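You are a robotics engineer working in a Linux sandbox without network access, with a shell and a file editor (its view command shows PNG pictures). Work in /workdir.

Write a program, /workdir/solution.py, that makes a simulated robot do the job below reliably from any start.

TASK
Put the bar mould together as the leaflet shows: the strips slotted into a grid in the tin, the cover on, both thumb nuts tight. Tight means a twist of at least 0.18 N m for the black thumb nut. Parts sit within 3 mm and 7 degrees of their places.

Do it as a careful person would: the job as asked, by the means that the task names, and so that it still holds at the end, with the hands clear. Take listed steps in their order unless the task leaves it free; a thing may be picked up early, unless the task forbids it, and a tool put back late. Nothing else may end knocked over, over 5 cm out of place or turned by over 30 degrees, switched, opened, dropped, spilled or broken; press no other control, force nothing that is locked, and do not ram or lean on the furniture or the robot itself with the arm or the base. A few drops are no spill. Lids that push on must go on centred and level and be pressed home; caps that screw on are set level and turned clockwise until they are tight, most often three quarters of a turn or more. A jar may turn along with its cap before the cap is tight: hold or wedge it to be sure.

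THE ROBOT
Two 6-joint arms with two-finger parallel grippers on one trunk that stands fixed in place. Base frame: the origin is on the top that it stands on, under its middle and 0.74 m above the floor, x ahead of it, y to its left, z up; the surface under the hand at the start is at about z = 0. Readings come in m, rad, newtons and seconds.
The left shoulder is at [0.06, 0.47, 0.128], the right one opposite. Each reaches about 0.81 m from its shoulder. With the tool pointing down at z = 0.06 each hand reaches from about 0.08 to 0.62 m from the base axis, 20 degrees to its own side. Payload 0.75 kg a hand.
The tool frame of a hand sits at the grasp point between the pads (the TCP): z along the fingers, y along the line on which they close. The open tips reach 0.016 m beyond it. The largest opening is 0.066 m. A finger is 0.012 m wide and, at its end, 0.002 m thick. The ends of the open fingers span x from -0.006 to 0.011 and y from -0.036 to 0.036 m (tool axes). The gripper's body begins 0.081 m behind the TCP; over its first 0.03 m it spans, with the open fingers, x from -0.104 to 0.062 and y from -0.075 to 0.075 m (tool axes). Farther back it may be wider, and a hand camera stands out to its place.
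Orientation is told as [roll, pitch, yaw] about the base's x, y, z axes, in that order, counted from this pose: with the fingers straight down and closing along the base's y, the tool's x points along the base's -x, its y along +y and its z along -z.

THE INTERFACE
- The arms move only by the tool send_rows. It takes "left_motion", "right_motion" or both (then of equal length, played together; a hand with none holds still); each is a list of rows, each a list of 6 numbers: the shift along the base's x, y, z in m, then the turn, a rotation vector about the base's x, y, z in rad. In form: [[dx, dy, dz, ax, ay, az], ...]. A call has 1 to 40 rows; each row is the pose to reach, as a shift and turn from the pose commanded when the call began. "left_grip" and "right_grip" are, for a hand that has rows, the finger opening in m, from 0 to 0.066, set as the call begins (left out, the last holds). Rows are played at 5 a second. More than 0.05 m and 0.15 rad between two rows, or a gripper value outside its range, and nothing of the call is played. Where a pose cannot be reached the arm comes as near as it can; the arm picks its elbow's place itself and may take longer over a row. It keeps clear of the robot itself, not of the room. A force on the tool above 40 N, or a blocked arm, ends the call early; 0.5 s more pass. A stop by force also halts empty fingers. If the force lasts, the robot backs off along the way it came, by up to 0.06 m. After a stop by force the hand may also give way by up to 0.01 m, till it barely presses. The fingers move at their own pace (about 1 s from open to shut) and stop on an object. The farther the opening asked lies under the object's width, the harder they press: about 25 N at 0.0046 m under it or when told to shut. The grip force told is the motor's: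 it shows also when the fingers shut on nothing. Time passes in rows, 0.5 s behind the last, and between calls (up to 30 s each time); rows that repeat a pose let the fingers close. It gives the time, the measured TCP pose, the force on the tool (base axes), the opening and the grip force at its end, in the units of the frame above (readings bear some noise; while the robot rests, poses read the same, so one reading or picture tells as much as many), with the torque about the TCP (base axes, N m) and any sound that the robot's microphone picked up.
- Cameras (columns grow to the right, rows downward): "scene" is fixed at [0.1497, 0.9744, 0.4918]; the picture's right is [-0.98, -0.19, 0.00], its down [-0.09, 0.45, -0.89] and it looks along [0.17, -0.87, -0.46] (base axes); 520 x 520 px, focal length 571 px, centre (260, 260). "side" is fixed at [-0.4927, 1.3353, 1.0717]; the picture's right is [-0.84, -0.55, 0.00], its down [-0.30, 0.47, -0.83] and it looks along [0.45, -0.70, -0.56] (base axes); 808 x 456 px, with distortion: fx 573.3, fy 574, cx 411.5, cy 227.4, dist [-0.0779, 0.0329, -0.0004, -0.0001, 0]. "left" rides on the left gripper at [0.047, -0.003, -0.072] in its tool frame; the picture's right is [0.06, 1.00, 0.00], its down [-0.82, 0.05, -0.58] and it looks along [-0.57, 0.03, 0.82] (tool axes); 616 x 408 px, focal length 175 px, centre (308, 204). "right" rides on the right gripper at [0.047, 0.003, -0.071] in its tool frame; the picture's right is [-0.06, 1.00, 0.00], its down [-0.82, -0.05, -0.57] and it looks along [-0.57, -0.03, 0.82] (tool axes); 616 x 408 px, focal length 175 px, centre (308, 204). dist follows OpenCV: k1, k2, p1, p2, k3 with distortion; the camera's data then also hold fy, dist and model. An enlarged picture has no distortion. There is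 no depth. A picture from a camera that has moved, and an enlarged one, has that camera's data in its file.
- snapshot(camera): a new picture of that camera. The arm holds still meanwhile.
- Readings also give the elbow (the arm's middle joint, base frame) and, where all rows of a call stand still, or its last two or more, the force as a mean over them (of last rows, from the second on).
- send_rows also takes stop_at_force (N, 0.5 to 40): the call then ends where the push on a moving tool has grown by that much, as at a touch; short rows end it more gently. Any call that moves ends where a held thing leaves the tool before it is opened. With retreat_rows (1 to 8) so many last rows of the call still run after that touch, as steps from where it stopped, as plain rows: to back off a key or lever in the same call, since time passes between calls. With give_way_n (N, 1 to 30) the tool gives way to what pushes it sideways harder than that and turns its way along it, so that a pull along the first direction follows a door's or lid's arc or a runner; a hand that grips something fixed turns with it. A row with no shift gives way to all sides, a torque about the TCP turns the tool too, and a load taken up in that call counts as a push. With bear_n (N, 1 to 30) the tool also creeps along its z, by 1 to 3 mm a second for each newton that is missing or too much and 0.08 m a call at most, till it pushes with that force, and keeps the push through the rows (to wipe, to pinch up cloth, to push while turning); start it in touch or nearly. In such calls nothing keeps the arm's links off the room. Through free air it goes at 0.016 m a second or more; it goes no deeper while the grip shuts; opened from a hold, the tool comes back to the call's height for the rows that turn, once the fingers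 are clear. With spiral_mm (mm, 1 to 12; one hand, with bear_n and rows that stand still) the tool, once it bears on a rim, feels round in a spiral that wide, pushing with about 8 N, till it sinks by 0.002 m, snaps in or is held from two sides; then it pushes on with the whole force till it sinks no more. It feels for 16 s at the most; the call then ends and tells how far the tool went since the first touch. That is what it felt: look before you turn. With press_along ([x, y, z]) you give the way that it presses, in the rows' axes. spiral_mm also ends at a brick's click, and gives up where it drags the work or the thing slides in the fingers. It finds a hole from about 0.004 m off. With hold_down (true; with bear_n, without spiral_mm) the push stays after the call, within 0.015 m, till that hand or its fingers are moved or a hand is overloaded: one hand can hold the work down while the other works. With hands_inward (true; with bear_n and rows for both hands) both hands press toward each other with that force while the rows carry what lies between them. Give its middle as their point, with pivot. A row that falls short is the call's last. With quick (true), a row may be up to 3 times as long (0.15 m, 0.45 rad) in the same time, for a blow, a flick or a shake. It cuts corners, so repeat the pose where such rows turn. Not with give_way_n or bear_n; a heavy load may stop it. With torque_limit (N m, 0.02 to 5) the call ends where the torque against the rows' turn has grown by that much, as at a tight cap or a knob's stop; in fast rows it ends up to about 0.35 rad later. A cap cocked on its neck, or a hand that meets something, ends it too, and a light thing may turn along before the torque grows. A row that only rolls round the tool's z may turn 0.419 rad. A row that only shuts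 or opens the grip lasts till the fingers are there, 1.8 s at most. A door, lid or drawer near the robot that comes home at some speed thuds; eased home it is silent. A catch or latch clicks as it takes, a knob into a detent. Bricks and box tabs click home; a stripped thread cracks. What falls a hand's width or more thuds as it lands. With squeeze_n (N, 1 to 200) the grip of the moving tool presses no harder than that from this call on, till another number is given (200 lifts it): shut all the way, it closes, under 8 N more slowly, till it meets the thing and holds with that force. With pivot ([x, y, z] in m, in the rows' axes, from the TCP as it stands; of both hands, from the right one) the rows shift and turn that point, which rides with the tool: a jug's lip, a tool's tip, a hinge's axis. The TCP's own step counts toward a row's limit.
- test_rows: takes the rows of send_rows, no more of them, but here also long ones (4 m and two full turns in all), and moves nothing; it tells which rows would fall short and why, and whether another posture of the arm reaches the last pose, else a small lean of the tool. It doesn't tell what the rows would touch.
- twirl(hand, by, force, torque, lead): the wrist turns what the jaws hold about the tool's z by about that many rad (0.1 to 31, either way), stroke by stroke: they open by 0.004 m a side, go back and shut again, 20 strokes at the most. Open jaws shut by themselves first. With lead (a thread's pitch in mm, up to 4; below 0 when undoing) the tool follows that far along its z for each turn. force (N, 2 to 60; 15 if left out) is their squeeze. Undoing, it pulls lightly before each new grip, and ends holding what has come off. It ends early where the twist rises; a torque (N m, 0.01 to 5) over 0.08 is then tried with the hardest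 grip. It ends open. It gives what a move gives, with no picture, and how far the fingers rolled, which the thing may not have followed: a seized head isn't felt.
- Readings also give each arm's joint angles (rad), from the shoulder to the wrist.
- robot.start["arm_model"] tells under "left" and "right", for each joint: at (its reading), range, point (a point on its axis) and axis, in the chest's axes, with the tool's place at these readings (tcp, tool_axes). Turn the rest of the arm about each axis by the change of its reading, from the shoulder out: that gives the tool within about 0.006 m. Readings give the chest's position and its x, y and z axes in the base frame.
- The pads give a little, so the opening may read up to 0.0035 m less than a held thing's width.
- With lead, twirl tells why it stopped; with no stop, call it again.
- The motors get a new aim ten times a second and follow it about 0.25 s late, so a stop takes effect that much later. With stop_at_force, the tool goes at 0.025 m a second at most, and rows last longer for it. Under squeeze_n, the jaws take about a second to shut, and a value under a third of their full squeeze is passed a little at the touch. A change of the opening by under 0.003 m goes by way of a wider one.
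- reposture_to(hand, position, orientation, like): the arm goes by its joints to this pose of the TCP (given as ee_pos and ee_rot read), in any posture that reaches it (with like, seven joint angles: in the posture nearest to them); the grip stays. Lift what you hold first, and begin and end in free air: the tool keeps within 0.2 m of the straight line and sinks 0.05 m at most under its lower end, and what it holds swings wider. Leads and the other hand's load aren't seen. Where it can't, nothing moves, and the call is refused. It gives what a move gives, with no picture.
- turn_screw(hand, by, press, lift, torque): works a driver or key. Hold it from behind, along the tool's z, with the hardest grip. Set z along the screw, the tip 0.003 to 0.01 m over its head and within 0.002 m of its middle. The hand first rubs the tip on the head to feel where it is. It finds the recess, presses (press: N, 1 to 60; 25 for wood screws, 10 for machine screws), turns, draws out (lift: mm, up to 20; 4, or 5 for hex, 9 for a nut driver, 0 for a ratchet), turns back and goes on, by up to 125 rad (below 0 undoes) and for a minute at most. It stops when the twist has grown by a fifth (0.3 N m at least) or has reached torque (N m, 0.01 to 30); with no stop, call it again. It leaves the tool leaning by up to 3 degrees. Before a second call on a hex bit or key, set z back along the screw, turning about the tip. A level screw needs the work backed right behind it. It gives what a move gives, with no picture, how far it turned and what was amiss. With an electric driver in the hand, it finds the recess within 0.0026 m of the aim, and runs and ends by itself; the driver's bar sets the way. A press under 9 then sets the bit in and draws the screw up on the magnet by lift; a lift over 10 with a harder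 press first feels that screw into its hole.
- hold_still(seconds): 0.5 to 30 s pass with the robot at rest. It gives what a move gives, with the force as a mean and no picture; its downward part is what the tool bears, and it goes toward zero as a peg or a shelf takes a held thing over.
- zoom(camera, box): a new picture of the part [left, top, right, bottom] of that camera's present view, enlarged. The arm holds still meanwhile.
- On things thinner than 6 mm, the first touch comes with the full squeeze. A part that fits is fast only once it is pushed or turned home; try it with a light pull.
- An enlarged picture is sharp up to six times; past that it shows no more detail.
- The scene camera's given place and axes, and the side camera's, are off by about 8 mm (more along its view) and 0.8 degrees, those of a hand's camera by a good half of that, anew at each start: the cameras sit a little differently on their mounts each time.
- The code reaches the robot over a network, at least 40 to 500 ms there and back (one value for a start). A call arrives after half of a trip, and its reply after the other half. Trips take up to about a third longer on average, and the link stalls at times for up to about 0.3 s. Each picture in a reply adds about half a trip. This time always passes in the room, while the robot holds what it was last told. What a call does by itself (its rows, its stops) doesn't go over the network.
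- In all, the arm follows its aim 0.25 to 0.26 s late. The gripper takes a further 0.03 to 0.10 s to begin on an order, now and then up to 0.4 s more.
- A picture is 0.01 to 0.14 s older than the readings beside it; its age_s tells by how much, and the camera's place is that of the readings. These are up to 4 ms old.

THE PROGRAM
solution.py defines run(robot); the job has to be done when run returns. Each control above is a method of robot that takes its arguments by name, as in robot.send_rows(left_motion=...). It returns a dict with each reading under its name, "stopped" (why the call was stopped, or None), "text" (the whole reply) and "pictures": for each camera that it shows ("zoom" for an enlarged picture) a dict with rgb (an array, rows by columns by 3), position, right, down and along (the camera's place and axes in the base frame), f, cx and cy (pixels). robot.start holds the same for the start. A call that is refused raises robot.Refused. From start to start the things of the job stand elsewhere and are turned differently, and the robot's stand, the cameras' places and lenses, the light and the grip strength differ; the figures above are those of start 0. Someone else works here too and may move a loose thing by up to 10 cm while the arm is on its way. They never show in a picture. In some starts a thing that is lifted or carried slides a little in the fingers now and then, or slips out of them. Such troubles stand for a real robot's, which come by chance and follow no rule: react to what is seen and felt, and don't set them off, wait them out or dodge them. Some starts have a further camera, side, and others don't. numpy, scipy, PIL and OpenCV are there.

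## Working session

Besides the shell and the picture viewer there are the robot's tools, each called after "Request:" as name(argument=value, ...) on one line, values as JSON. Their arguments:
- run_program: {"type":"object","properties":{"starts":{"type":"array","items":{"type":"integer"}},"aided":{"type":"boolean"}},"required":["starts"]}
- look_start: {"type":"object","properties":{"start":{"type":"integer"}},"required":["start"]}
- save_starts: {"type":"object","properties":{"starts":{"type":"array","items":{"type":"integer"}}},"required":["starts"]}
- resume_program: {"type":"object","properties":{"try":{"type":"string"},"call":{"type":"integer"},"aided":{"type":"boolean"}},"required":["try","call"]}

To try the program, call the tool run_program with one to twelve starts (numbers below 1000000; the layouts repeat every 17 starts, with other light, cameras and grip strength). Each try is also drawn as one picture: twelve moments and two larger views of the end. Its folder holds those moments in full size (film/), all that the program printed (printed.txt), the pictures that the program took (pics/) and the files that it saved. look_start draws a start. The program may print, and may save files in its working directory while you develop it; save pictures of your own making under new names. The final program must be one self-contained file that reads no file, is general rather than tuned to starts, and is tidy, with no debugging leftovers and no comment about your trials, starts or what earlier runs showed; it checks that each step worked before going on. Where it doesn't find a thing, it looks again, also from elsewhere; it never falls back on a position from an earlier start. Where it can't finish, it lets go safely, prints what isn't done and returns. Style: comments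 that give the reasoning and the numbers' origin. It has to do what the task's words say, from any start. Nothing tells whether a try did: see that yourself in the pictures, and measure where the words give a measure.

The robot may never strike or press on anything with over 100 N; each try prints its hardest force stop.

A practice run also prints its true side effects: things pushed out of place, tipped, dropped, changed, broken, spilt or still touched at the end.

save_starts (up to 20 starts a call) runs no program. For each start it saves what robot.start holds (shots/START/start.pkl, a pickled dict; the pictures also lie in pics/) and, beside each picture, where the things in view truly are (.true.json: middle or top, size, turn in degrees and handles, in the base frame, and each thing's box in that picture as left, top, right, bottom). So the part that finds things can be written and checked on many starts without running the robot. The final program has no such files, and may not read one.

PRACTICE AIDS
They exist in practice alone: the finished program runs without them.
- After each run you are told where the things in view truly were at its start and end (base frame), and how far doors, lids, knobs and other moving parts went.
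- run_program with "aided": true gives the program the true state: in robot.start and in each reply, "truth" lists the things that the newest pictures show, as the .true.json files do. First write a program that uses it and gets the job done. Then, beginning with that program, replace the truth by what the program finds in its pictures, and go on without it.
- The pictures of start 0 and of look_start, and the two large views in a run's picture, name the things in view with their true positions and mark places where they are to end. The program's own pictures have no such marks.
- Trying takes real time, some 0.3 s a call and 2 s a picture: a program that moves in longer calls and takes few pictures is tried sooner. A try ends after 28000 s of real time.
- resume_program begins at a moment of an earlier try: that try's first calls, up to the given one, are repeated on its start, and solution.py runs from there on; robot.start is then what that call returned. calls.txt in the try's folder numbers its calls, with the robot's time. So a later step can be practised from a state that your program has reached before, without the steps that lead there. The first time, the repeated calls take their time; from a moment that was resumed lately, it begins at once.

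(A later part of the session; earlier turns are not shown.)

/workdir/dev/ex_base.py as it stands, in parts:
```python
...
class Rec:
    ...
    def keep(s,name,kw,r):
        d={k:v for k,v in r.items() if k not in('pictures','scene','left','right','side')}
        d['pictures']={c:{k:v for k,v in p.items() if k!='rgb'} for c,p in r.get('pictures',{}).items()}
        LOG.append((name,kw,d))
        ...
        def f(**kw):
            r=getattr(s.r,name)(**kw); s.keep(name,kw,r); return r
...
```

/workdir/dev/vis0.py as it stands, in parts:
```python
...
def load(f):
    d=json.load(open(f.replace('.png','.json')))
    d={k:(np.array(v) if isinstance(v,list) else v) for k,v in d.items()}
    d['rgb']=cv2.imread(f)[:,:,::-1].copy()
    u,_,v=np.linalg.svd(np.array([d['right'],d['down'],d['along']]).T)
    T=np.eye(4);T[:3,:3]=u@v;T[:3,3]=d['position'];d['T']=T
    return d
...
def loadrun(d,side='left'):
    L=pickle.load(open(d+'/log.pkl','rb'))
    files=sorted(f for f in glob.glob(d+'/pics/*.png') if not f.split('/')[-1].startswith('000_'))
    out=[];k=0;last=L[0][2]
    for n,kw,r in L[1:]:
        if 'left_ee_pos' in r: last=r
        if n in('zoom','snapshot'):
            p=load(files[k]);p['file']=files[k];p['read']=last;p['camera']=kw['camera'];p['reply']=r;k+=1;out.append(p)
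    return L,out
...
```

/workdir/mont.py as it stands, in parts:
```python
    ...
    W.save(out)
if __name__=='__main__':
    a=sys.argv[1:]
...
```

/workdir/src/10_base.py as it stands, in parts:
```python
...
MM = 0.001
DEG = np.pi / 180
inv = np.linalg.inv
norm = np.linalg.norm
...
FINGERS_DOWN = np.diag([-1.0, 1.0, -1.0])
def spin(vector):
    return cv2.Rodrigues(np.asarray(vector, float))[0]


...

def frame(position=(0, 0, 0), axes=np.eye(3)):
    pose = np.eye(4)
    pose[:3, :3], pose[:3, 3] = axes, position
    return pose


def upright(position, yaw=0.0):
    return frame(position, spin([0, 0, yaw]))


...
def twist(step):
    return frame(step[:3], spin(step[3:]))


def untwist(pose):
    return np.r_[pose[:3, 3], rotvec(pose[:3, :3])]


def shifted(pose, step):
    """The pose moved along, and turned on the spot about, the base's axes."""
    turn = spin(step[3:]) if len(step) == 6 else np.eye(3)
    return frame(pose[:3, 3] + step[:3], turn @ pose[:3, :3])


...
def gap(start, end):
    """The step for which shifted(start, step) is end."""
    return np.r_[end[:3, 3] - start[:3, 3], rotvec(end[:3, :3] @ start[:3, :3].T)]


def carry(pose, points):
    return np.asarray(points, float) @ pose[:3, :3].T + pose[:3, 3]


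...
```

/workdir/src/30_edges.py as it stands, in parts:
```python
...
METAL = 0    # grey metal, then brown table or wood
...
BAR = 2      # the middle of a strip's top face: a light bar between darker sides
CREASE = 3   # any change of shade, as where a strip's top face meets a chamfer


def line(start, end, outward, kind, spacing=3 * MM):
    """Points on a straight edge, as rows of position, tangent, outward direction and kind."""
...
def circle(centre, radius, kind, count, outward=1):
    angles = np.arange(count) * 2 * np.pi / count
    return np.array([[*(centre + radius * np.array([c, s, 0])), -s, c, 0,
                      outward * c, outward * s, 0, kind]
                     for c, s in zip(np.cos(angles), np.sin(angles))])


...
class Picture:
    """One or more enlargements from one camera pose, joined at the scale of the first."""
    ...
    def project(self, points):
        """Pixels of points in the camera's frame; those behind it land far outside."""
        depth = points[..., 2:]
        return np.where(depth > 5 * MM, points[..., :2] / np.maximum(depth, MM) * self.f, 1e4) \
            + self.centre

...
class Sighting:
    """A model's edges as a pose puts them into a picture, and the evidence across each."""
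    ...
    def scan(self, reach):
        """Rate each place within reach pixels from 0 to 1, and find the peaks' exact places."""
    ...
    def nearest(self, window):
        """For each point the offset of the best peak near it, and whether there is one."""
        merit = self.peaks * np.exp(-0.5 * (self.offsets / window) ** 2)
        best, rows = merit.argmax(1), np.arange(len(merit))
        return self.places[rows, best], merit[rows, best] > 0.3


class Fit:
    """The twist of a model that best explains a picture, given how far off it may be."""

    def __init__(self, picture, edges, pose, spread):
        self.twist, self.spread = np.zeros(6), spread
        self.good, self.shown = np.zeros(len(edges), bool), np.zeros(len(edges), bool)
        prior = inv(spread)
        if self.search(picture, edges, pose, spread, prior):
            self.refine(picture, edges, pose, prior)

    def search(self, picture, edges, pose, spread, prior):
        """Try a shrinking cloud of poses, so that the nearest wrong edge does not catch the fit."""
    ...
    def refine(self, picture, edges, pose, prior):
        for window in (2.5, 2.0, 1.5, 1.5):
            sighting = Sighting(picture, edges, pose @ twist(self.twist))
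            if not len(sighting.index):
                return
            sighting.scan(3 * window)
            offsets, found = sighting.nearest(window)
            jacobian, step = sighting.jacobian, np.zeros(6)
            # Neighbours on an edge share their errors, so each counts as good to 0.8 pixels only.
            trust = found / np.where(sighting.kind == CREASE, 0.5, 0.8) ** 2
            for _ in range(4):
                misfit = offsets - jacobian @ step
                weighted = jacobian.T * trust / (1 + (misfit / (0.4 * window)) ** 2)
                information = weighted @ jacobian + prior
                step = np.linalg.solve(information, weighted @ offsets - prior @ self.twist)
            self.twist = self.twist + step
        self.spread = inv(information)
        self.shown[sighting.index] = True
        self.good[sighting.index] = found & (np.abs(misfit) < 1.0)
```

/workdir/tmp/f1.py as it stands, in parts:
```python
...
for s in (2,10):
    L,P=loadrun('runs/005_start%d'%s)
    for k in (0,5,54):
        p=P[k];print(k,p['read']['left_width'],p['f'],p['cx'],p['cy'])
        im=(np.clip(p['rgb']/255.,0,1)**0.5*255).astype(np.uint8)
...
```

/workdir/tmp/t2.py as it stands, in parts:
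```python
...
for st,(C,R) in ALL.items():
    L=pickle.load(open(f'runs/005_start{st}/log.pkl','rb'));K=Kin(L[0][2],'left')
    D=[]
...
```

```bash
cd /workdir; cat > src/40_belief.py <<'E'
# ---------------------------------------------------------------- what is believed

class Belief:
    """One Kalman filter over the arms' errors and the things' poses.

    The readings are centimetres and degrees off, but off by a few constants (joint zeros, sag,
    the camera's mount). Every picture of a known shape tells about these and the shape at once.
    """

    def __init__(self):
        self.mean, self.spread, self.slots = np.zeros(0), np.zeros((0, 0)), {}

    def __getitem__(self, key):
        return self.mean[self.slots[key]]

    def renew(self, key, deviations):
        """Begin, or begin again, with these unknowns at 0 and tied to nothing else."""
        if key not in self.slots:
            self.slots[key] = len(self.mean) + np.arange(len(deviations))
            self.mean = np.pad(self.mean, (0, len(deviations)))
            self.spread = np.pad(self.spread, (0, len(deviations)))
        self.fade(key, 0.0, deviations)

    def fade(self, key, keep, deviations):
        """Keep only a share of what is known of these unknowns, and add so much doubt."""
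        slots = self.slots[key]
        self.mean[slots] *= keep
        self.spread[slots] *= keep
        self.spread[:, slots] *= keep
        self.spread[slots, slots] += np.square(deviations)

    def slope(self, pose_of, keys):
        """A pose that depends on these unknowns, and its twist for a change of each."""
        pose = pose_of()
        slope = np.zeros((6, len(self.mean)))
        for slot in np.concatenate([self.slots[key] for key in set(keys)]):
            self.mean[slot] += 1e-5
            change = inv(pose) @ pose_of()
            self.mean[slot] -= 1e-5
            slope[:, slot] = np.r_[change[:3, 3], change[2, 1], change[0, 2], change[1, 0]] / 1e-5
        return pose, slope

    def expect(self, pose_of, keys):
        pose, slope = self.slope(pose_of, keys)
        return pose, slope @ self.spread @ slope.T

    def absorb(self, pose_of, keys, fit):
        """Take in a fit of that pose; three rounds, as the first errors are not small."""
        before = self.mean.copy()
        # No picture is trusted beyond FIT_FLOOR, however many points it has.
        soften = inv(fit.information @ np.diag(FIT_FLOOR ** 2) + np.eye(6))
        information, pull = soften @ fit.information, soften @ fit.pull
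        for _ in range(3):
            pose, slope = self.slope(pose_of, keys)
            off = untwist(inv(pose) @ fit.pose) + slope @ (self.mean - before)
            shared = self.spread @ slope.T
            gain = shared @ inv(information @ slope @ shared + np.eye(6))
            self.mean = before + gain @ (pull + information @ off)
        self.spread = self.spread - gain @ information @ shared.T
        self.spread = (self.spread + self.spread.T) / 2


class Thing:
    """A rigid shape, standing free or riding on a carrier (another thing or a hand)."""

    def __init__(self, belief, name, edges):
        self.belief, self.name, self.edges = belief, name, edges
        self.carrier, self.base = None, None

    def put(self, pose, doubt, carrier=None):
        """Say anew where it is (base frame), and how sure that is along its own axes."""
        self.carrier = carrier
        self.base = inv(carrier.pose()) @ pose if carrier else pose
        self.belief.renew(self, doubt)

    def local(self):
        return self.base @ twist(self.belief[self])

    def pose(self):
        return self.carrier.pose() @ self.local() if self.carrier else self.local()

    def keys(self):
        return [self] + (self.carrier.keys() if self.carrier else [])
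E
cat > src/50_arm.py <<'E'
# ---------------------------------------------------------------- the arms

class Chain:
    """The six moving joints of an arm, from the arm model of the start."""

    def __init__(self, start, side):
        model, chest = start["arm_model"][side], np.array(start["chest position"])
        moving = np.ptp(model["range"], axis=1) > 0
        self.zero, self.range = np.array(model["at"])[moving], np.array(model["range"])[moving]
        self.points = np.array(model["point"])[moving] + chest
        axes = np.array(model["axis"])[moving]
        self.axes = axes / norm(axes, axis=1)[:, None]
        self.tool = frame(model["tcp"] + chest, nearest_rotation(np.transpose(model["tool_axes"])))

    def walk(self, angles):
        """The tool's pose, and a point on each joint's axis with its direction."""
        pose, points, axes = np.eye(4), [], []
        for point, axis, angle in zip(self.points, self.axes, angles - self.zero):
            points.append(pose[:3, :3] @ point + pose[:3, 3])
            axes.append(pose[:3, :3] @ axis)
            turn = spin(axis * angle)
            pose = pose @ frame(point - turn @ point, turn)
        return pose @ self.tool, np.array(points), np.array(axes)

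    def pose(self, angles):
        return self.walk(angles)[0]

    def angles(self, pose, near):
        """Newton's method from a nearby posture; None where the pose is out of reach."""
        for _ in range(40):
            reached, points, axes = self.walk(near)
            off = gap(reached, pose)
            if np.abs(off).max() < 1e-6:
                return near
            jacobian = np.c_[np.cross(axes, reached[:3, 3] - points), axes].T
            step = np.linalg.solve(jacobian.T @ jacobian + 1e-7 * np.eye(6), jacobian.T @ off)
            near = near + step / max(np.abs(step).max() / 0.3, 1)
        return None

    def levers(self, angles):
        """Gravity's lever at each joint, for the mass of the hand and for that of the elbow."""
        pose, points, axes = self.walk(angles)
        hand = np.cross(axes, carry(pose, [0, 0, -0.1]) - points)[:, 2]
        elbow = np.cross(axes[1], points[2] - points[1])[2]
        return hand, elbow
E
python3 - <<'E'
import re
p='/workdir/src/10_base.py';s=open(p).read()
s=s.replace('''def frame(position''','''def nearest_rotation(matrix):
    left, _, right = np.linalg.svd(matrix)
    return left @ right


def frame(position''')
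open(p,'w').write(s)
p='/workdir/src/30_edges.py';s=open(p).read()
s=s.replace('''    """The twist of a model that best explains a picture, given how far off it may be."""''','''    """The pose of a model that best explains a picture, given how far off it may be."""''')
s=s.replace('''        self.twist, self.spread = np.zeros(6), spread
''','''        self.twist = np.zeros(6)
        self.information, self.pull = np.zeros((6, 6)), np.zeros(6)
''')
s=s.replace('''            self.refine(picture, edges, pose, prior)
''','''            self.refine(picture, edges, pose, prior)
        self.pose = pose @ twist(self.twist)
''')
s=s.replace('''                information = weighted @ jacobian + prior
                step = np.linalg.solve(information, weighted @ offsets - prior @ self.twist)
            self.twist = self.twist + step
        self.spread = inv(information)
''','''                information = weighted @ jacobian
                step = np.linalg.solve(information + prior, weighted @ offsets - prior @ self.twist)
            self.twist = self.twist + step
        self.information, self.pull = information, prior @ self.twist
''')
s=s.replace('''CREASE = 3   # any change of shade, as where a strip's top face meets a chamfer
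''','''CREASE = 3   # any change of shade, as where a strip's top face meets a chamfer

FIT_FLOOR = np.r_[[0.1 * MM] * 3, [0.05 * DEG] * 3]
''')
open(p,'w').write(s)
E
cat > dev/lib.py <<'E'
"""dev: load src/*.py into one namespace"""
import glob,sys,os,pickle,json
_root=os.path.dirname(os.path.dirname(os.path.abspath(__file__)))
for _f in sorted(glob.glob(_root+'/src/*.py')):
    exec(compile(open(_f).read(),_f,'exec'),globals())
np.set_printoptions(precision=4,suppress=True,linewidth=170)
def loadpic(f):
    d=json.load(open(f.replace('.png','.json')))
    d={k:(np.array(v) if isinstance(v,list) else v) for k,v in d.items()}
    d['rgb']=cv2.imread(f)[:,:,::-1].copy();d['file']=f
    return d
def loadrun(d):
    """log entries with rgb put back"""
    L=pickle.load(open(d+'/log.pkl','rb'))
    files=sorted(f for f in glob.glob(d+'/pics/*.png') if not f.split('/')[-1].startswith('000_'))
    for c,p in L[0][2]['pictures'].items(): p['rgb']=cv2.imread(d+'/pics/000_%s.png'%c)[:,:,::-1].copy()
    k=0
    for n,kw,r in L[1:]:
        for c,p in r.get('pictures',{}).items():
            p['rgb']=cv2.imread(files[k])[:,:,::-1].copy();p['file']=files[k];k+=1
    return L
def overlay(picture,items,sc=1,gamma=1.0):
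    """items: (edges, pose in camera, good or None)"""
    im=(np.clip(picture.rgb/255,0,1)**gamma*255).astype(np.uint8)
    if sc!=1: im=cv2.resize(im,None,fx=sc,fy=sc,interpolation=cv2.INTER_CUBIC if sc>1 else cv2.INTER_AREA)
    for E,T,good in items:
        px=picture.project(carry(T,E[:,:3]))
        for i,u in enumerate(px):
            if abs(u).max()<4000:
                c=(255,255,0) if good is None else (0,255,0) if good[i] else (255,0,0)
                cv2.circle(im,tuple(int(x) for x in((u+.5)*sc-.5)*16),16,c,-1,cv2.LINE_AA,4)
    return im
def tile(ims,out,cols=2):
    ims=list(ims);h=max(i.shape[0] for i in ims);w=max(i.shape[1] for i in ims)
    ims=[np.pad(i,((0,h-i.shape[0]),(0,w-i.shape[1]),(0,0))) for i in ims]
    while len(ims)%cols: ims.append(ims[0]*0)
    cv2.imwrite(out,np.vstack([np.hstack(ims[i:i+cols]) for i in range(0,len(ims),cols)])[:,:,::-1])
E
cat > tmp/c1.py <<'E'
import sys;sys.path.insert(0,'dev')
from lib import *
import time
def campose(p): return frame(p['position'],nearest_rotation(np.transpose([p['right'],p['down'],p['along']])))
def read(r,side): return frame(r[side+'_ee_pos'],Rotation.from_euler('xyz',r[side+'_ee_rot']).as_matrix()@FINGERS_DOWN)
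def tin_edges():
    a,b,w,l=.067,.099,.03,.128;E=[]
    for s in(1,-1):
        E+=[line((s*a,-.092,0),(s*a,.092,0),(s,0,0),METAL),line((-.028,s*l,0),(.028,s*l,0),(0,s,0),METAL)]
        for k in(1,-1):
            E+=[line((k*.034,s*b,0),(k*.06,s*b,0),(0,s,0),METAL),line((k*w,s*.102,0),(k*w,s*.126,0),(k,0,0),METAL)]
    return np.vstack(E)
class A:
    def __init__(s,start,B,side='left'):
        s.c=Chain(start,side);s.B=B;s.q=s.c.zero.copy()
        s.mount=inv(read(start,side))@campose(start['pictures'][side])
        B.renew('zero',[.04]*6);B.renew('sag',[.1,.1,.1,.1,.1]);B.renew('mount',[.005,.005,.008,.012,.012,.012]);s.LD=np.r_[[.0004]*3,[.002]*3];B.renew('local',s.LD)
    def see(s,p):
        T=campose(p)@inv(s.mount);d=gap(s.c.pose(s.q),T);s.q=s.c.angles(T,s.q)
        k=np.exp(-norm(d[:3])/.15-norm(d[3:])/1);s.B.fade('local',k,s.LD*np.sqrt(1-k*k))
    def pose(s):
        h,e=s.c.levers(s.q);g=s.B['sag']
        return shifted(s.c.pose(s.q+s.B['zero']+np.r_[0,g[:4],0]*h+np.r_[0,g[4]*e,0,0,0,0]),s.B['local'])
    def camera(s): return s.pose()@s.mount@twist(s.B['mount'])
    def keys(s): return ['zero','sag','mount','local']
def go(st,verb=False):
    L=loadrun('runs/005_start%d'%st);start=L[0][2];B=Belief();a=A(start,B)
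    tr=[t for t in start['truth'] if 'long slotted' in t['name']]
    C=np.array([min(t['centre'][0] for t in tr)+.126,tr[0]['centre'][1]-.265,.04])
    tin=Thing(B,'tin',tin_edges());tin.put(upright(C),[.0001,.0001,.0005,.001,.001,.0001])
    P=[]
    for n,kw,r in L[1:]:
        if 'left_width' in r: w=r['left_width']
        if n=='zoom': p=r['pictures']['zoom'];p['w']=w;P.append(p)
    ims=[];pre=[]
    for k,p in enumerate(P[:46]):
        t0=time.time()
        a.see(p);pic=Picture([p]);f=lambda:inv(a.camera())@tin.pose();keys=a.keys()+tin.keys()
        pose,S=B.expect(f,keys)
        fit=Fit(pic,tin.edges,pose,S*2+np.diag(FIT_FLOOR**2)*9)
        t1=time.time()
        B.absorb(f,keys,fit)
        if verb: print(k,fit.good.sum(),fit.shown.sum(),fit.twist*1000,np.sqrt(np.diag(S))*1000,'%.2f %.2f'%(t1-t0,time.time()-t1))
        ims.append(overlay(pic,[(tin.edges,f(),fit.good)]));pre.append(fit.twist)
    print(st,'zero',B['zero'],'sag',B['sag'],'mount',B['mount']*1000,np.sqrt(np.diag(B.spread))[B.slots['mount']]*1000,'rms',np.sqrt(np.mean(np.square(pre[10:]),0))*1000)
    return B,a,P,ims,start,C
if __name__=='__main__':
    for st in(2,10,11):
        B,a,P,ims,_,_=go(st,st==2)
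E
python3 tmp/c1.py
```

```text
0 218 228 [ 1.8425  5.9991 -4.429  -3.4008 16.3488 28.2737] [24.174  23.87   32.8497 72.0037 68.4688 57.8622] 0.42 0.10
1 203 228 [ 0.389  -0.163  -0.1597 -0.8787 -1.2932 -0.081 ] [0.5092 0.5785 0.3142 3.446  3.6909 2.0039] 0.09 0.10
2 143 226 [ 0.2796 -0.1611  0.1957 -0.3423 -0.2106 -0.4773] [0.7974 0.8815 0.9388 3.2192 3.2683 3.5027] 0.12 0.10
3 113 193 [-0.8658  0.3629  0.2241 -3.1281  0.1241 -0.0931] [0.8357 0.481  1.7279 3.5148 2.9876 1.809 ] 0.10 0.10
4 166 228 [ 0.173   0.054   0.0641  0.1994 -0.2667 -0.0595] [0.527  0.4357 0.5544 2.2202 2.6068 1.919 ] 0.09 0.10
5 160 228 [ 0.0524 -0.0296 -0.1671 -0.4768  1.1869 -0.2287] [0.2334 0.2592 0.2294 1.634  1.8246 1.2971] 0.09 0.10
6 161 228 [ 0.0104  0.1078  0.342   0.3256  0.549  -0.1747] [0.1814 0.2062 0.181  1.3952 1.586  1.0532] 0.08 0.10
7 117 193 [-0.0991 -0.2787 -0.1705  0.1573  0.4782 -0.444 ] [0.3804 0.3851 0.4077 1.8319 1.998  1.7787] 0.09 0.11
8 149 228 [-0.1285 -0.1118  0.1107 -0.2305 -0.0283  0.8186] [0.3102 0.3293 0.3233 1.7967 1.9466 1.534 ] 0.10 0.10
9 145 228 [-0.0235 -0.1006 -0.0701  0.1305 -0.234  -0.0709] [0.204  0.2322 0.2124 1.4062 1.583  1.18  ] 0.10 0.10
10 138 228 [ 0.149  -0.0441  0.0237  0.6622 -0.3484  0.2304] [0.2058 0.2668 0.1911 1.3151 1.4609 1.0851] 0.11 0.10
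11 144 228 [-0.1594  0.1276  0.0624  0.2307 -0.5801  0.9444] [0.1951 0.2238 0.1952 1.2427 1.3561 1.0995] 0.10 0.10
12 132 228 [ 0.0365 -0.0028 -0.0516  0.3085  0.2358 -0.0484] [0.1854 0.2058 0.1812 1.1853 1.2998 1.0394] 0.09 0.10
13 134 228 [ 0.1281  0.2433  0.1766  0.1379  0.5405 -0.6798] [0.1921 0.2136 0.1784 1.1938 1.2832 0.9968] 0.10 0.10
14 140 228 [-0.0699 -0.142  -0.0974  0.095  -0.0192 -0.8537] [0.2306 0.2378 0.2218 1.276  1.385  1.1235] 0.10 0.10
15 141 228 [ 0.2021 -0.408  -0.0824 -0.9016 -0.1031  0.1472] [0.2231 0.2427 0.2217 1.3066 1.3701 1.1576] 0.10 0.10
16 144 228 [-1.0111 -0.7995  0.3247 -2.1521  4.048  -0.1157] [ 2.6904  2.9531  1.1317 10.5949  5.5247  2.9391] 0.15 0.10
17 120 161 [-0.1705 -0.1504  0.2166 -0.0403  1.6617 -1.2122] [0.5525 0.5489 0.3614 3.204  3.6971 2.032 ] 0.08 0.10
18 124 162 [-0.0413  0.1876 -0.0782 -0.0785  0.9696 -0.1852] [0.2601 0.2563 0.2588 2.2322 2.8389 1.5107] 0.08 0.10
19 120 168 [-0.1167  0.1473 -0.0683  0.2669  1.049  -0.2981] [0.2135 0.2078 0.2163 1.8023 2.4285 1.3271] 0.07 0.10
20 122 169 [-0.0064 -0.0811  0.3179 -0.9697  0.5013 -0.056 ] [0.1863 0.179  0.189  1.6467 2.2663 1.1892] 0.08 0.10
21 106 147 [ 0.1151 -0.0008  0.0539  0.8745  0.9272 -0.7283] [0.2901 0.2765 0.2636 1.7371 2.2421 1.4392] 0.08 0.10
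22 122 170 [-0.2118 -0.0367 -0.0397 -0.2614  0.9249  0.0433] [0.2876 0.2857 0.2858 1.8146 2.2188 1.5249] 0.08 0.10
23 101 136 [-0.0864  0.1235  0.2459  1.5595  1.1189 -1.0963] [0.3246 0.3162 0.2997 1.8751 2.1727 1.6141] 0.07 0.10
24 101 136 [ 0.0401 -0.1751 -0.0935  1.4735  1.0783 -0.5806] [0.2029 0.195  0.2016 1.6901 2.0022 1.2593] 0.07 0.10
25 97 132 [ 0.0572  0.218  -0.1113  0.9551  1.1276 -0.6439] [0.2138 0.2204 0.2071 1.6918 1.9801 1.2222] 0.07 0.10
26 99 130 [-0.0713 -0.1886  0.0008  0.3726  0.8707  0.351 ] [0.2271 0.2356 0.2144 1.6141 1.8293 1.3061] 0.07 0.10
27 99 131 [ 0.184  -0.1271  0.3104 -0.4608 -0.3563 -0.4586] [0.2274 0.2282 0.2222 1.6402 1.8467 1.2646] 0.07 0.10
28 98 129 [ 0.1062  0.0529 -0.1084  0.9177  0.453  -0.5695] [0.2057 0.1969 0.1984 1.5299 1.7048 1.2021] 0.08 0.10
29 97 126 [-0.0511  0.0675  0.1182  0.3844  0.0855 -0.3585] [0.2124 0.2031 0.2018 1.503  1.6774 1.1997] 0.07 0.10
30 100 133 [-0.2216 -0.1065  0.1276  0.6175  0.9488 -0.1774] [0.1845 0.1788 0.1837 1.4339 1.6052 1.1318] 0.07 0.10
31 132 209 [ 0.3137  0.524  -0.0914  0.3457 -2.3424 -2.75  ] [1.1164 0.9718 0.6119 4.1346 4.0494 2.7021] 0.10 0.10
32 116 152 [-0.4377  0.5334 -0.0853  1.4222 -2.906  -1.1589] [0.4627 0.4483 0.432  2.9194 2.9868 1.9889] 0.08 0.10
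33 118 158 [-0.1321 -0.4952  0.0718 -0.3685 -1.6424 -3.684 ] [0.3121 0.3254 0.3454 2.3034 2.6622 1.7073] 0.08 0.10
34 107 148 [-0.0026  0.2839 -0.3759 -0.158  -0.4943  0.2074] [0.3354 0.3296 0.3394 2.1394 2.4578 1.6972] 0.08 0.10
35 115 152 [-0.227  -0.2393  0.2736 -0.2749 -1.8385 -2.1368] [0.3031 0.3106 0.3245 1.9992 2.3146 1.6399] 0.08 0.10
36 108 149 [-0.0054  0.2551 -0.2412  1.1692 -0.6529  0.2322] [0.3179 0.3188 0.3243 1.9482 2.2433 1.6521] 0.08 0.10
37 117 159 [-0.0417  0.1351  0.0037  0.941  -1.6564 -1.3536] [0.2859 0.291  0.2894 1.8437 2.1356 1.5646] 0.08 0.10
38 107 147 [ 0.054   0.02    0.2416  0.0249 -1.6078 -1.1684] [0.2677 0.2624 0.2715 1.7971 2.0716 1.4878] 0.08 0.10
39 109 147 [-0.1013 -0.2007 -0.1772 -0.4892 -1.0621 -0.4513] [0.1865 0.1788 0.1914 1.5679 1.9301 1.2154] 0.08 0.10
40 99 127 [-0.0628  0.2564  0.1865 -1.9079  0.0044 -0.4534] [0.2453 0.2337 0.2389 1.5742 1.9044 1.3343] 0.07 0.10
41 89 120 [ 0.0697  0.1906  0.0776 -1.2259 -0.1112 -0.4808] [0.1926 0.1792 0.1869 1.4231 1.7868 1.1888] 0.07 0.10
42 105 148 [-0.3758 -0.1373 -0.0207  0.1707 -1.2753 -0.2261] [0.2522 0.2517 0.2486 1.5955 1.857  1.3885] 0.08 0.10
43 103 143 [-0.0292 -0.1586 -0.1974 -0.0529 -0.7639 -0.7867] [0.2274 0.221  0.2279 1.517  1.8189 1.3117] 0.08 0.10
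44 107 148 [ 0.0081  0.2165  0.1722  0.8001 -1.225  -0.6079] [0.2243 0.2157 0.2246 1.5211 1.8186 1.2991] 0.08 0.10
45 104 145 [ 0.0088 -0.144  -0.2032 -0.1221 -0.5721 -0.5569] [0.1976 0.1924 0.1996 1.4419 1.756  1.2192] 0.07 0.10
2 zero [ 0.0064  0.005  -0.0027 -0.0119 -0.0128 -0.0158] sag [ 0.0165 -0.0307 -0.0499  0.0418 -0.0148] mount [-4.8527 -0.1018 -7.9374 -0.5314 -2.9005  4.3573] [0.6237 0.3345 0.6733 1.2735 6.5434 9.1732] rms [0.2282 0.26   0.1731 0.8474 1.3    1.0462]
10 zero [-0.0127  0.0105 -0.011   0.0011  0.0301 -0.0182] sag [-0.0339  0.0101  0.0321  0.0453  0.0888] mount [ 1.5132 -7.1659  3.7395  8.2606 -5.7128 -5.7605] [0.595  0.3024 0.5892 1.2401 6.5419 9.1934] rms [0.5806 0.885  0.2992 1.0226 1.1132 0.8025]
11 zero [ 0.0012  0.0001 -0.0049  0.0008 -0.0071 -0.0871] sag [ 0.0149 -0.0356 -0.0744  0.0051 -0.023 ] mount [ 1.2065 -0.3286 14.6079  0.3432 -7.5058  5.9601] [0.5109 0.3173 0.6347 1.2678 6.5825 9.3409] rms [0.4263 0.3602 0.2012 1.0674 1.8857 1.2825]
```

```bash
cd /workdir; cat > tmp/c2.py <<'E'
import sys;sys.path.insert(0,'tmp')
from c1 import *
out={}
for st in (2,10,11):
    B,a,P,ims,start,C=go(st)
    i=B.slots['mount'];out[st]=(a.mount,B['mount'].copy(),B.spread[np.ix_(i,i)].copy(),P)
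    if st==2:
        M=a.mount@twist(B['mount']);p=P[0]
        for uv,y in(((238,254),-1),((238,287),-1),((406,264),1),((400,285),1),((187,408),-1),((437,408),1)):
            d=M[:3,:3]@np.array([(uv[0]-p['cx'])/p['f'],(uv[1]-p['cy'])/p['f'],1]);print(uv,(M[:3,3]+d*(y*p['w']/2-M[1,3])/d[1])*1000)
    # rack views
    ims=[]
    for k in range(46,len(P)):
        a.see(P[k]);P[k]['cam']=a.camera()
    out[st]+=(C,)
pickle.dump(out,open('tmp/c2.pkl','wb'))
E
python3 tmp/c2.py
```

```text
2 zero [ 0.0064  0.005  -0.0027 -0.0119 -0.0128 -0.0158] sag [ 0.0165 -0.0307 -0.0499  0.0418 -0.0148] mount [-4.8526 -0.1018 -7.9374 -0.5314 -2.9006  4.3573] [0.6237 0.3345 0.6733 1.2735 6.5434 9.1732] rms [0.2282 0.26   0.1731 0.8474 1.3    1.0462]
(238, 254) [  6.2317 -33.05    20.9799]
(238, 287) [ -6.0151 -33.05    15.3902]
(406, 264) [ 8.937 33.05  13.484]
(400, 285) [-0.3299 33.05   13.3087]
(187, 408) [ -5.7699 -33.05   -41.1286]
(437, 408) [-12.8554  33.05   -34.1714]
10 zero [-0.0127  0.0105 -0.011   0.0011  0.0301 -0.0182] sag [-0.0339  0.0101  0.0321  0.0453  0.0888] mount [ 1.5132 -7.1659  3.7395  8.2606 -5.7128 -5.7605] [0.595  0.3024 0.5892 1.2401 6.5419 9.1934] rms [0.5806 0.885  0.2992 1.0226 1.1132 0.8025]
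11 zero [ 0.0012  0.0001 -0.0049  0.0008 -0.0071 -0.0871] sag [ 0.0149 -0.0356 -0.0744  0.0051 -0.023 ] mount [ 1.2065 -0.3286 14.6079  0.3432 -7.5058  5.9601] [0.5109 0.3173 0.6347 1.2678 6.5825 9.3409] rms [0.4263 0.3602 0.2012 1.0674 1.8857 1.2825]
```

```bash
cd /workdir; cat > tmp/c3.py <<'E'
import sys;sys.path.insert(0,'tmp')
from c1 import *
from scipy.optimize import least_squares
out=pickle.load(open('tmp/c2.pkl','rb'))
def fingers(d,w):
    x0,x1,zt,t,a,b,c,dy,e=d;E=[]
    for s in(1,-1):
        h=w/2+dy
        E.append(line((x1+a*.003,s*(h+t+b*.003),zt-.003),(x1+a*.03,s*(h+t+b*.03),zt-.03),(1,s,0),DARK,.0015*np.sqrt(1+a*a+b*b)))
        if w>.05: E.append(line((x0+.002,s*h,zt),(x1-.002,s*h,zt),(0,-s,1),DARK,(x1-x0-.004)/6))
        if w>.015: E.append(line((x0-c*.003,s*(h+e*.003),zt-.003),(x0-c*.04,s*(h+e*.04),zt-.04),(-1,-s,0),DARK,.002*np.sqrt(1+c*c)))
    return np.vstack(E)
d=np.array([-.004,.008,.016,.002,.1,.3,.08,0,0])
views=[];priors=[]
for st,(M,m,S,P,C) in out.items():
    for k in (0,46,5,7,16,50,51,52): views.append((len(priors),Picture([P[k]]),P[k]['w']))
    priors.append((M,m,S))
for st in range(17):
    s=pickle.load(open('shots/%d/start.pkl'%st,'rb'))
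    if st in out: continue
    for side in('left','right'):
        views.append((len(priors),Picture([s['pictures'][side]]),s[side+'_width']))
        priors.append((inv(read(s,side))@campose(s['pictures'][side]),np.zeros(6),np.diag(np.square([.004,.004,.008,.009,.009,.009]))))
ms=np.array([p[1] for p in priors])
for it in range(5):
    obs=[];ims=[]
    for j,pic,w in views:
        M,m,S=priors[j];E=fingers(d,w)
        T=inv(M@twist(ms[j]))
        if it<2 or j>2:
            B=Belief();B.renew('m',[0]*6);B.mean[:]=m;B.spread[:]=S+np.diag(np.square([.001]*3+[0]*3))*(4 if it==0 else .1)
            f=lambda:inv(M@twist(B['m']));pose,Sp=B.expect(f,['m']);fit=Fit(pic,E,pose,Sp);T=fit.pose
            if j>2 and it>0: B.absorb(f,['m'],fit);ms[j]=B['m']
        sg=Sighting(pic,E,T);sg.scan(10);off,ok=sg.nearest(4 if it<2 else 2)
        if j<3 or it>1: obs.append((j,pic,w,sg.index[ok],(sg.pixels+sg.across*off[:,None])[ok],sg.across[ok]))
        g=np.zeros(len(E),bool);g[sg.index[ok&(abs(off)<1)]]=True
        ims.append(overlay(pic,[(E,T,g)],gamma=.6)[230:])
    js=sorted({o[0] for o in obs})
    def res(x):
        r=[];mm=dict(zip(js,x[9:].reshape(-1,6)));cache={}
        for j,pic,w,idx,q,n in obs:
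            if w not in cache: cache[w]=fingers(x[:9],w)
            e=((pic.project(carry(inv(priors[j][0]@twist(mm[j])),cache[w][idx,:3]))-q)*n).sum(1)
            r.append(np.sign(e)*np.sqrt(np.log1p((e/.5)**2))*.7)
        for j in js: r.append(np.linalg.solve(np.linalg.cholesky(priors[j][2]),mm[j]-priors[j][1]))
        r.append(x[7:9]/[.001,.02])
        return np.concatenate(r)
    if it<2 or it==4:
        x0=np.r_[d,ms[js].ravel()];r=least_squares(res,x0,x_scale=np.r_[[.001]*4,.1,.1,.1,.001,.1,[.001]*(6*len(js))],max_nfev=12 if it<4 else 5);d=r.x[:9];ms[js]=r.x[9:].reshape(-1,6);print(it,d*1000,r.cost,len(r.fun))
print(ms*1000);print(ms.mean(0)*1000,ms.std(0)*1000)
tile(ims[:24:2]+ims[24:39],'tmp/a.png',3)
E
time python3 tmp/c3.py
```

```text
0 [ -1.9683  10.2997  16.5483  -1.5476 -30.9557 680.2575 306.1209  -0.0577  81.3698] 471.3691163867226 1201
1 [ -1.9941   8.4836  16.6154  -0.5439 279.2597 361.3032 356.5837  -0.0039  98.8753] 285.5672824820124 1329
4 [ -1.8928   8.7417  16.7893  -0.8993 206.1215 438.5995 355.6238   0.001   98.5803] 334.6731817192064 3777
[[ -6.1841   0.4046  -8.1487  -0.5044   0.7979  -3.2525]
 [  0.3742  -7.4899   3.7957   8.9507  -6.6351  -6.154 ]
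 [  0.7803  -0.627   14.7838   0.5985  -3.7009   1.3445]
 [  4.3988   3.9662   1.6741  -2.2768   9.2157  -1.9335]
 [  0.2849  -0.5477 -11.7633  -0.4281  -6.5132   8.1494]
 [ -3.1943   0.5178   4.6105   4.1376   0.2596  -0.1697]
 [ -0.4551   1.9338  -3.5278  -0.6095  -5.7332  10.2713]
 [  2.2362  -5.1791   5.5964  -2.4249  -3.3321   0.2713]
 [ -3.2395   3.4806   4.2565  -3.3001 -13.4579  -1.8561]
 [ -5.1946  -5.1043  13.2184  -3.3051   3.6416  -3.4298]
 [  5.4128  -1.9265  -1.7766  -4.0559  -9.3776   0.171 ]
 [ -3.5844   1.2223  -1.8251  -3.5047   4.0004  -8.336 ]
 [ -0.6124  -5.7812  -5.4429   3.0508  -6.9096   1.7072]
 [  1.6063  -0.617   -3.7816   0.7203   7.2053   1.5329]
 [  0.0843  -0.9181  -3.9547  -0.9847  -4.8633  -1.2588]
 [ -3.9122  -1.2445  12.9715  -0.4745   4.0964  -4.6779]
 [ -3.1466  -1.4275   0.3777  -3.492   -8.6744   3.2339]
 [ -1.1398   2.8179   1.8765  -0.0969   0.0066  -4.4604]
 [  0.3505  -2.3629  -6.9484  -0.154   -0.913    2.6575]
 [  5.3559  -1.2455  14.4855  -0.6871  -7.0182   1.9689]
 [  1.8838   3.6448  -0.2983   1.0702  -9.8804   7.4908]
 [ -3.0189  -2.6331   8.819   -1.5309   7.517   -0.6479]
 [  3.5694  -0.0799  -4.3722   3.5977   0.6498  13.6039]
 [ -0.9951   0.751    5.9539  -2.3015   6.2074  -1.9366]
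 [  2.1969   4.0124   2.6088  -2.6814  -2.0255   1.1665]
 [ -0.2036   3.1315   0.847   -1.8079   9.1034  -4.9158]
 [ -3.0952  -0.5041   4.0826  -0.7536  -4.5602   0.2279]
 [ -0.4643  -0.4449   3.1018  -1.7228   4.2854  -1.0456]
 [  3.2575  -1.6232   4.8598   6.7708   0.7206   4.7725]
 [  0.1655  -3.0728  -0.2012   0.9358   7.4244  -2.8938]
 [  2.7837   7.7017  -5.5316  -0.8057  -8.0241  -2.1001]]
[-0.1193 -0.2982  1.6241 -0.2603 -1.177   0.3065] [2.9552 3.1926 6.558  2.9222 6.1952 4.7022]
real	0m35.088s
user	0m48.005s
sys	0m1.882s
```

View /workdir/tmp/a.png

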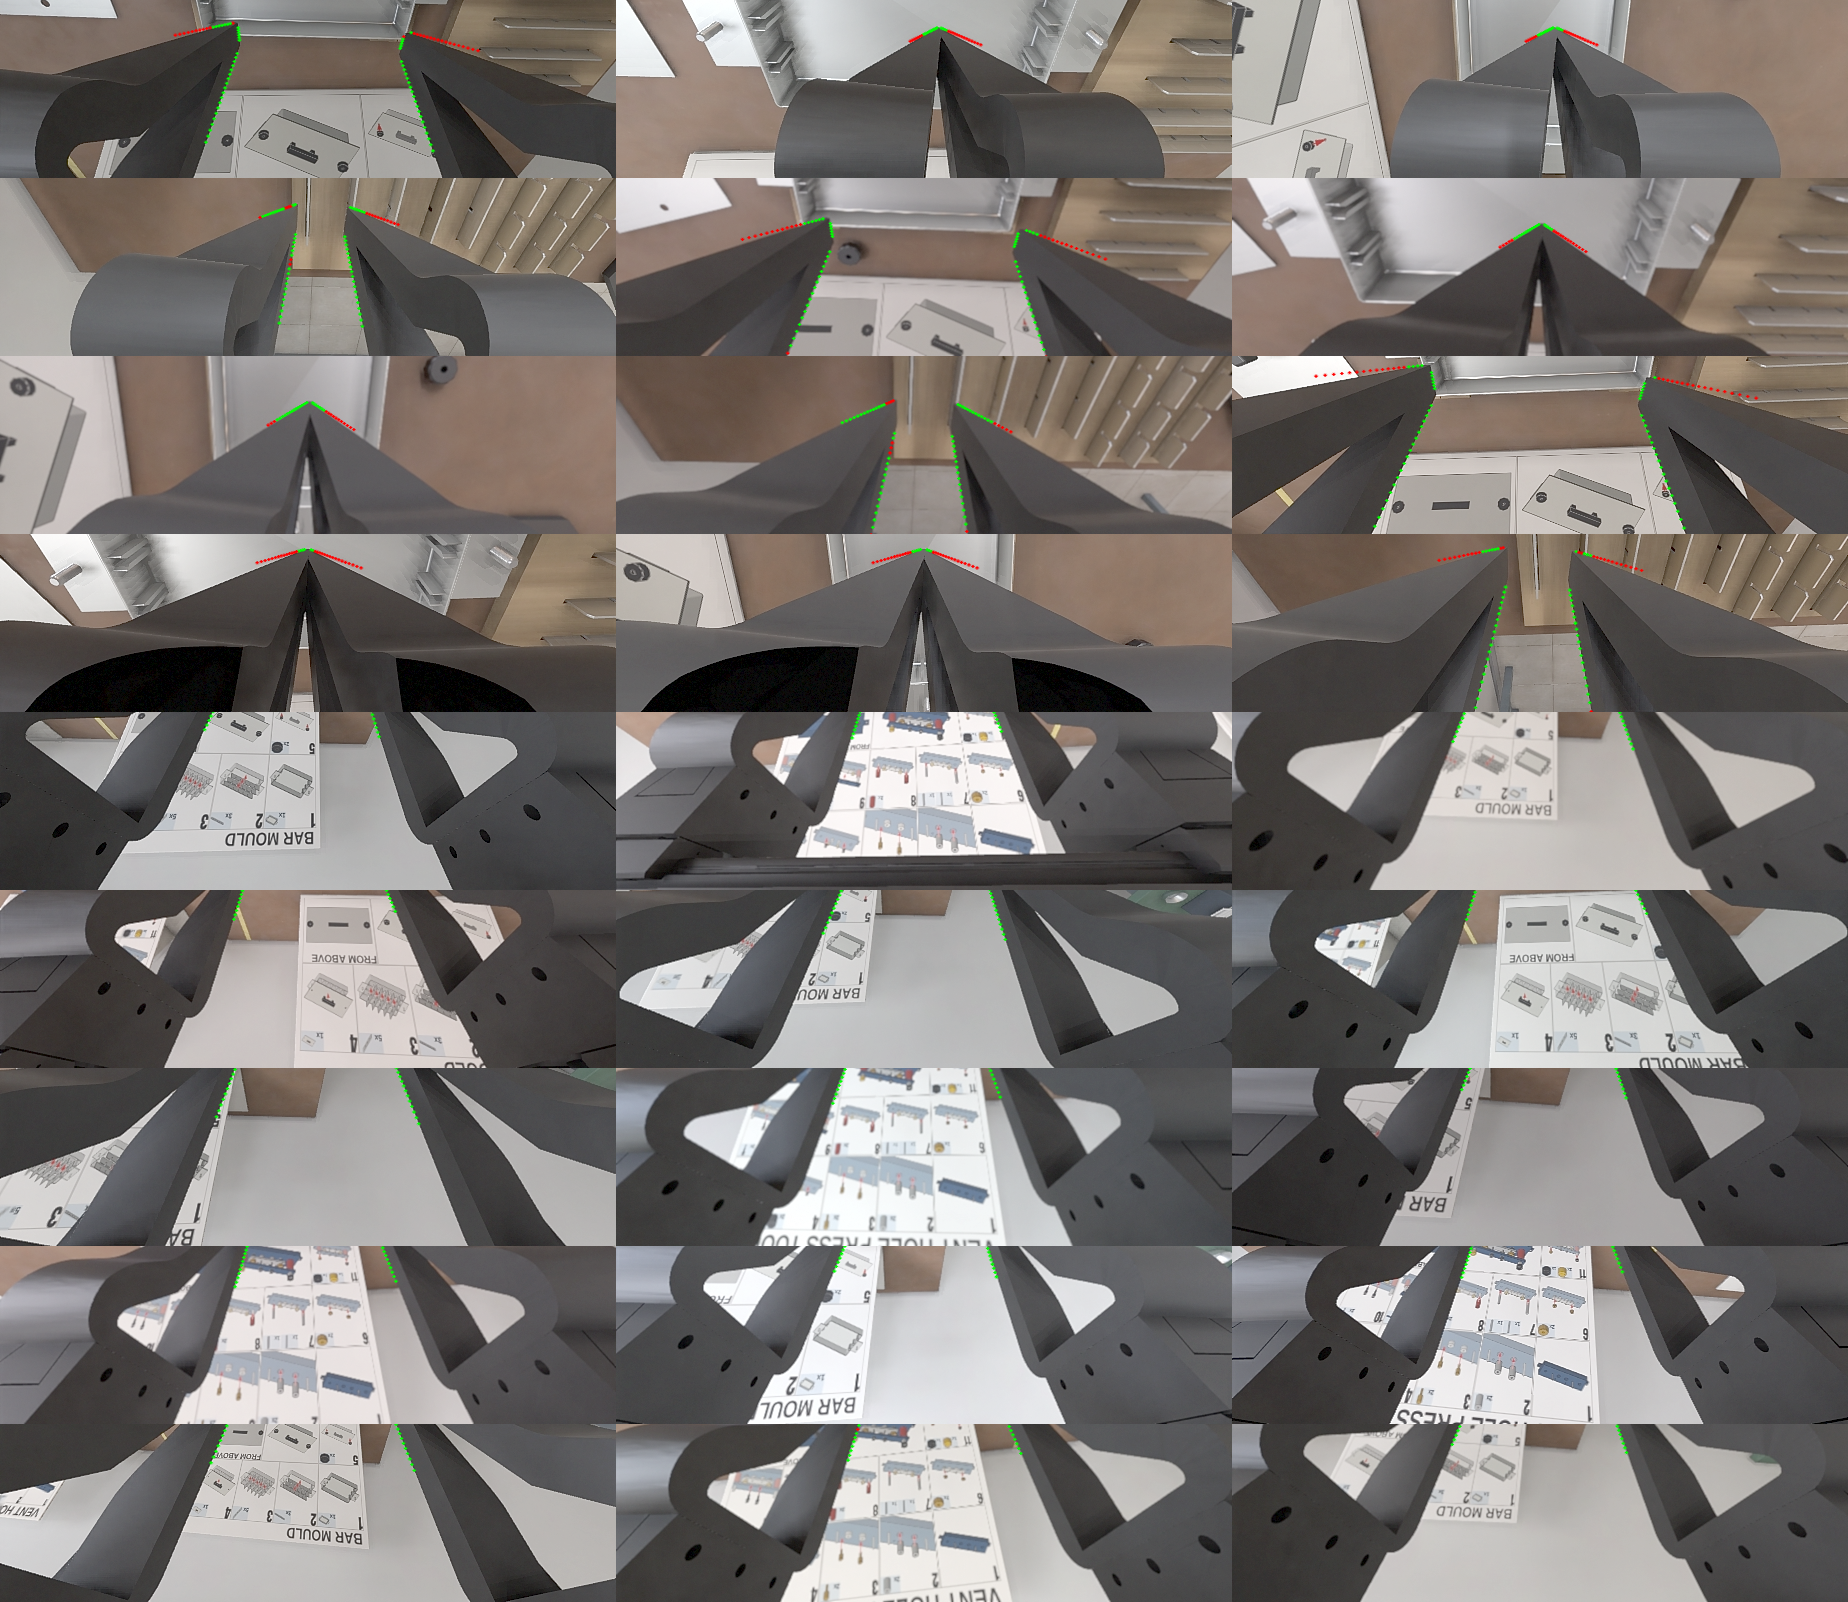

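```bash
cd /workdir; python3 - <<'E'
s=open('tmp/c3.py').read()
s=s.replace("x0,x1,zt,t,a,b,c,dy,e=d;E=[]","x0,x1,zt,t,a,b,c,dy,e,xa=d;E=[]")
s=s.replace("line((x1+a*.003,s*(h+t+b*.003),zt-.003),(x1+a*.03,s*(h+t+b*.03),zt-.03),(1,s,0),DARK,.0015*np.sqrt(1+a*a+b*b))","line((xa+a*.004,s*(h+t+b*.004),zt-.004),(xa+a*.034,s*(h+t+b*.034),zt-.034),(1,0,.5),DARK,.0015*np.sqrt(1+a*a+b*b))")
s=s.replace("d=np.array([-.004,.008,.016,.002,.1,.3,.08,0,0])","d=np.array([-.002,.009,.016,.001,.1,.38,.35,0,.1,.008])")
s=s.replace("x[9:]","x[10:]").replace("x[:9]","x[:10]").replace(".001,.1,[.001]*(6",".001,.1,.001,[.001]*(6")
s=s.replace("sg.scan(10);off,ok=sg.nearest(4 if it<2 else 2)","sg.scan(25);off,ok=sg.nearest([10,6,3,2,2][it])")
s=s.replace("r.append(np.sign(e)*np.sqrt(np.log1p((e/.5)**2))*.7)","c=[4,2,1,.5,.5][it];r.append(np.sign(e)*np.sqrt(np.log1p((e/c)**2))*c*1.4)")
s=s.replace("if it<2 or it==4:","if True:").replace("if j<3 or it>1: obs","if j<3 or it>3: obs").replace("if it<2 or j>2:","if j>2:")
s=s.replace("[230:])","[230:] if j<3 else overlay(pic,[(E,T,g)],gamma=.6)[130:308])")
open('tmp/c3.py','w').write(s)
E
time python3 tmp/c3.py | cut -c1-150 | grep -v '^ \['
```

```text
Traceback (most recent call last):
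  File "/workdir/tmp/c3.py", line 49, in <module>
    x0=np.r_[d,ms[js].ravel()];r=least_squares(res,x0,x_scale=np.r_[[.001]*4,.1,.1,.1,.001,.1,.001,[.001]*(6*len(js))],max_nfev=12 if it<4 else 5);d=r.x[:10];ms[js]=r.x[10:].reshape(-1,6);print(it,d*1000,r.cost,len(r.fun))
                                 ~~~~~~~~~~~~~^^^^^^^^^^^^^^^^^^^^^^^^^^^^^^^^^^^^^^^^^^^^^^^^^^^^^^^^^^^^^^^^^^^^^^^^^^^^^^^^^^^^^^^^^^^^^^^^^^^^
  File "/workdir/tmp/c3.py", line 43, in res
    e=((pic.project(carry(inv(priors[j][0]@twist(mm[j])),cache[w][idx,:3]))-q)*n).sum(1)
                                                         ~~~~~~~~^^^^^^^^
IndexError: index 80 is out of bounds for axis 0 with size 80

real	0m3.483s
user	0m5.419s
sys	0m0.479s
```

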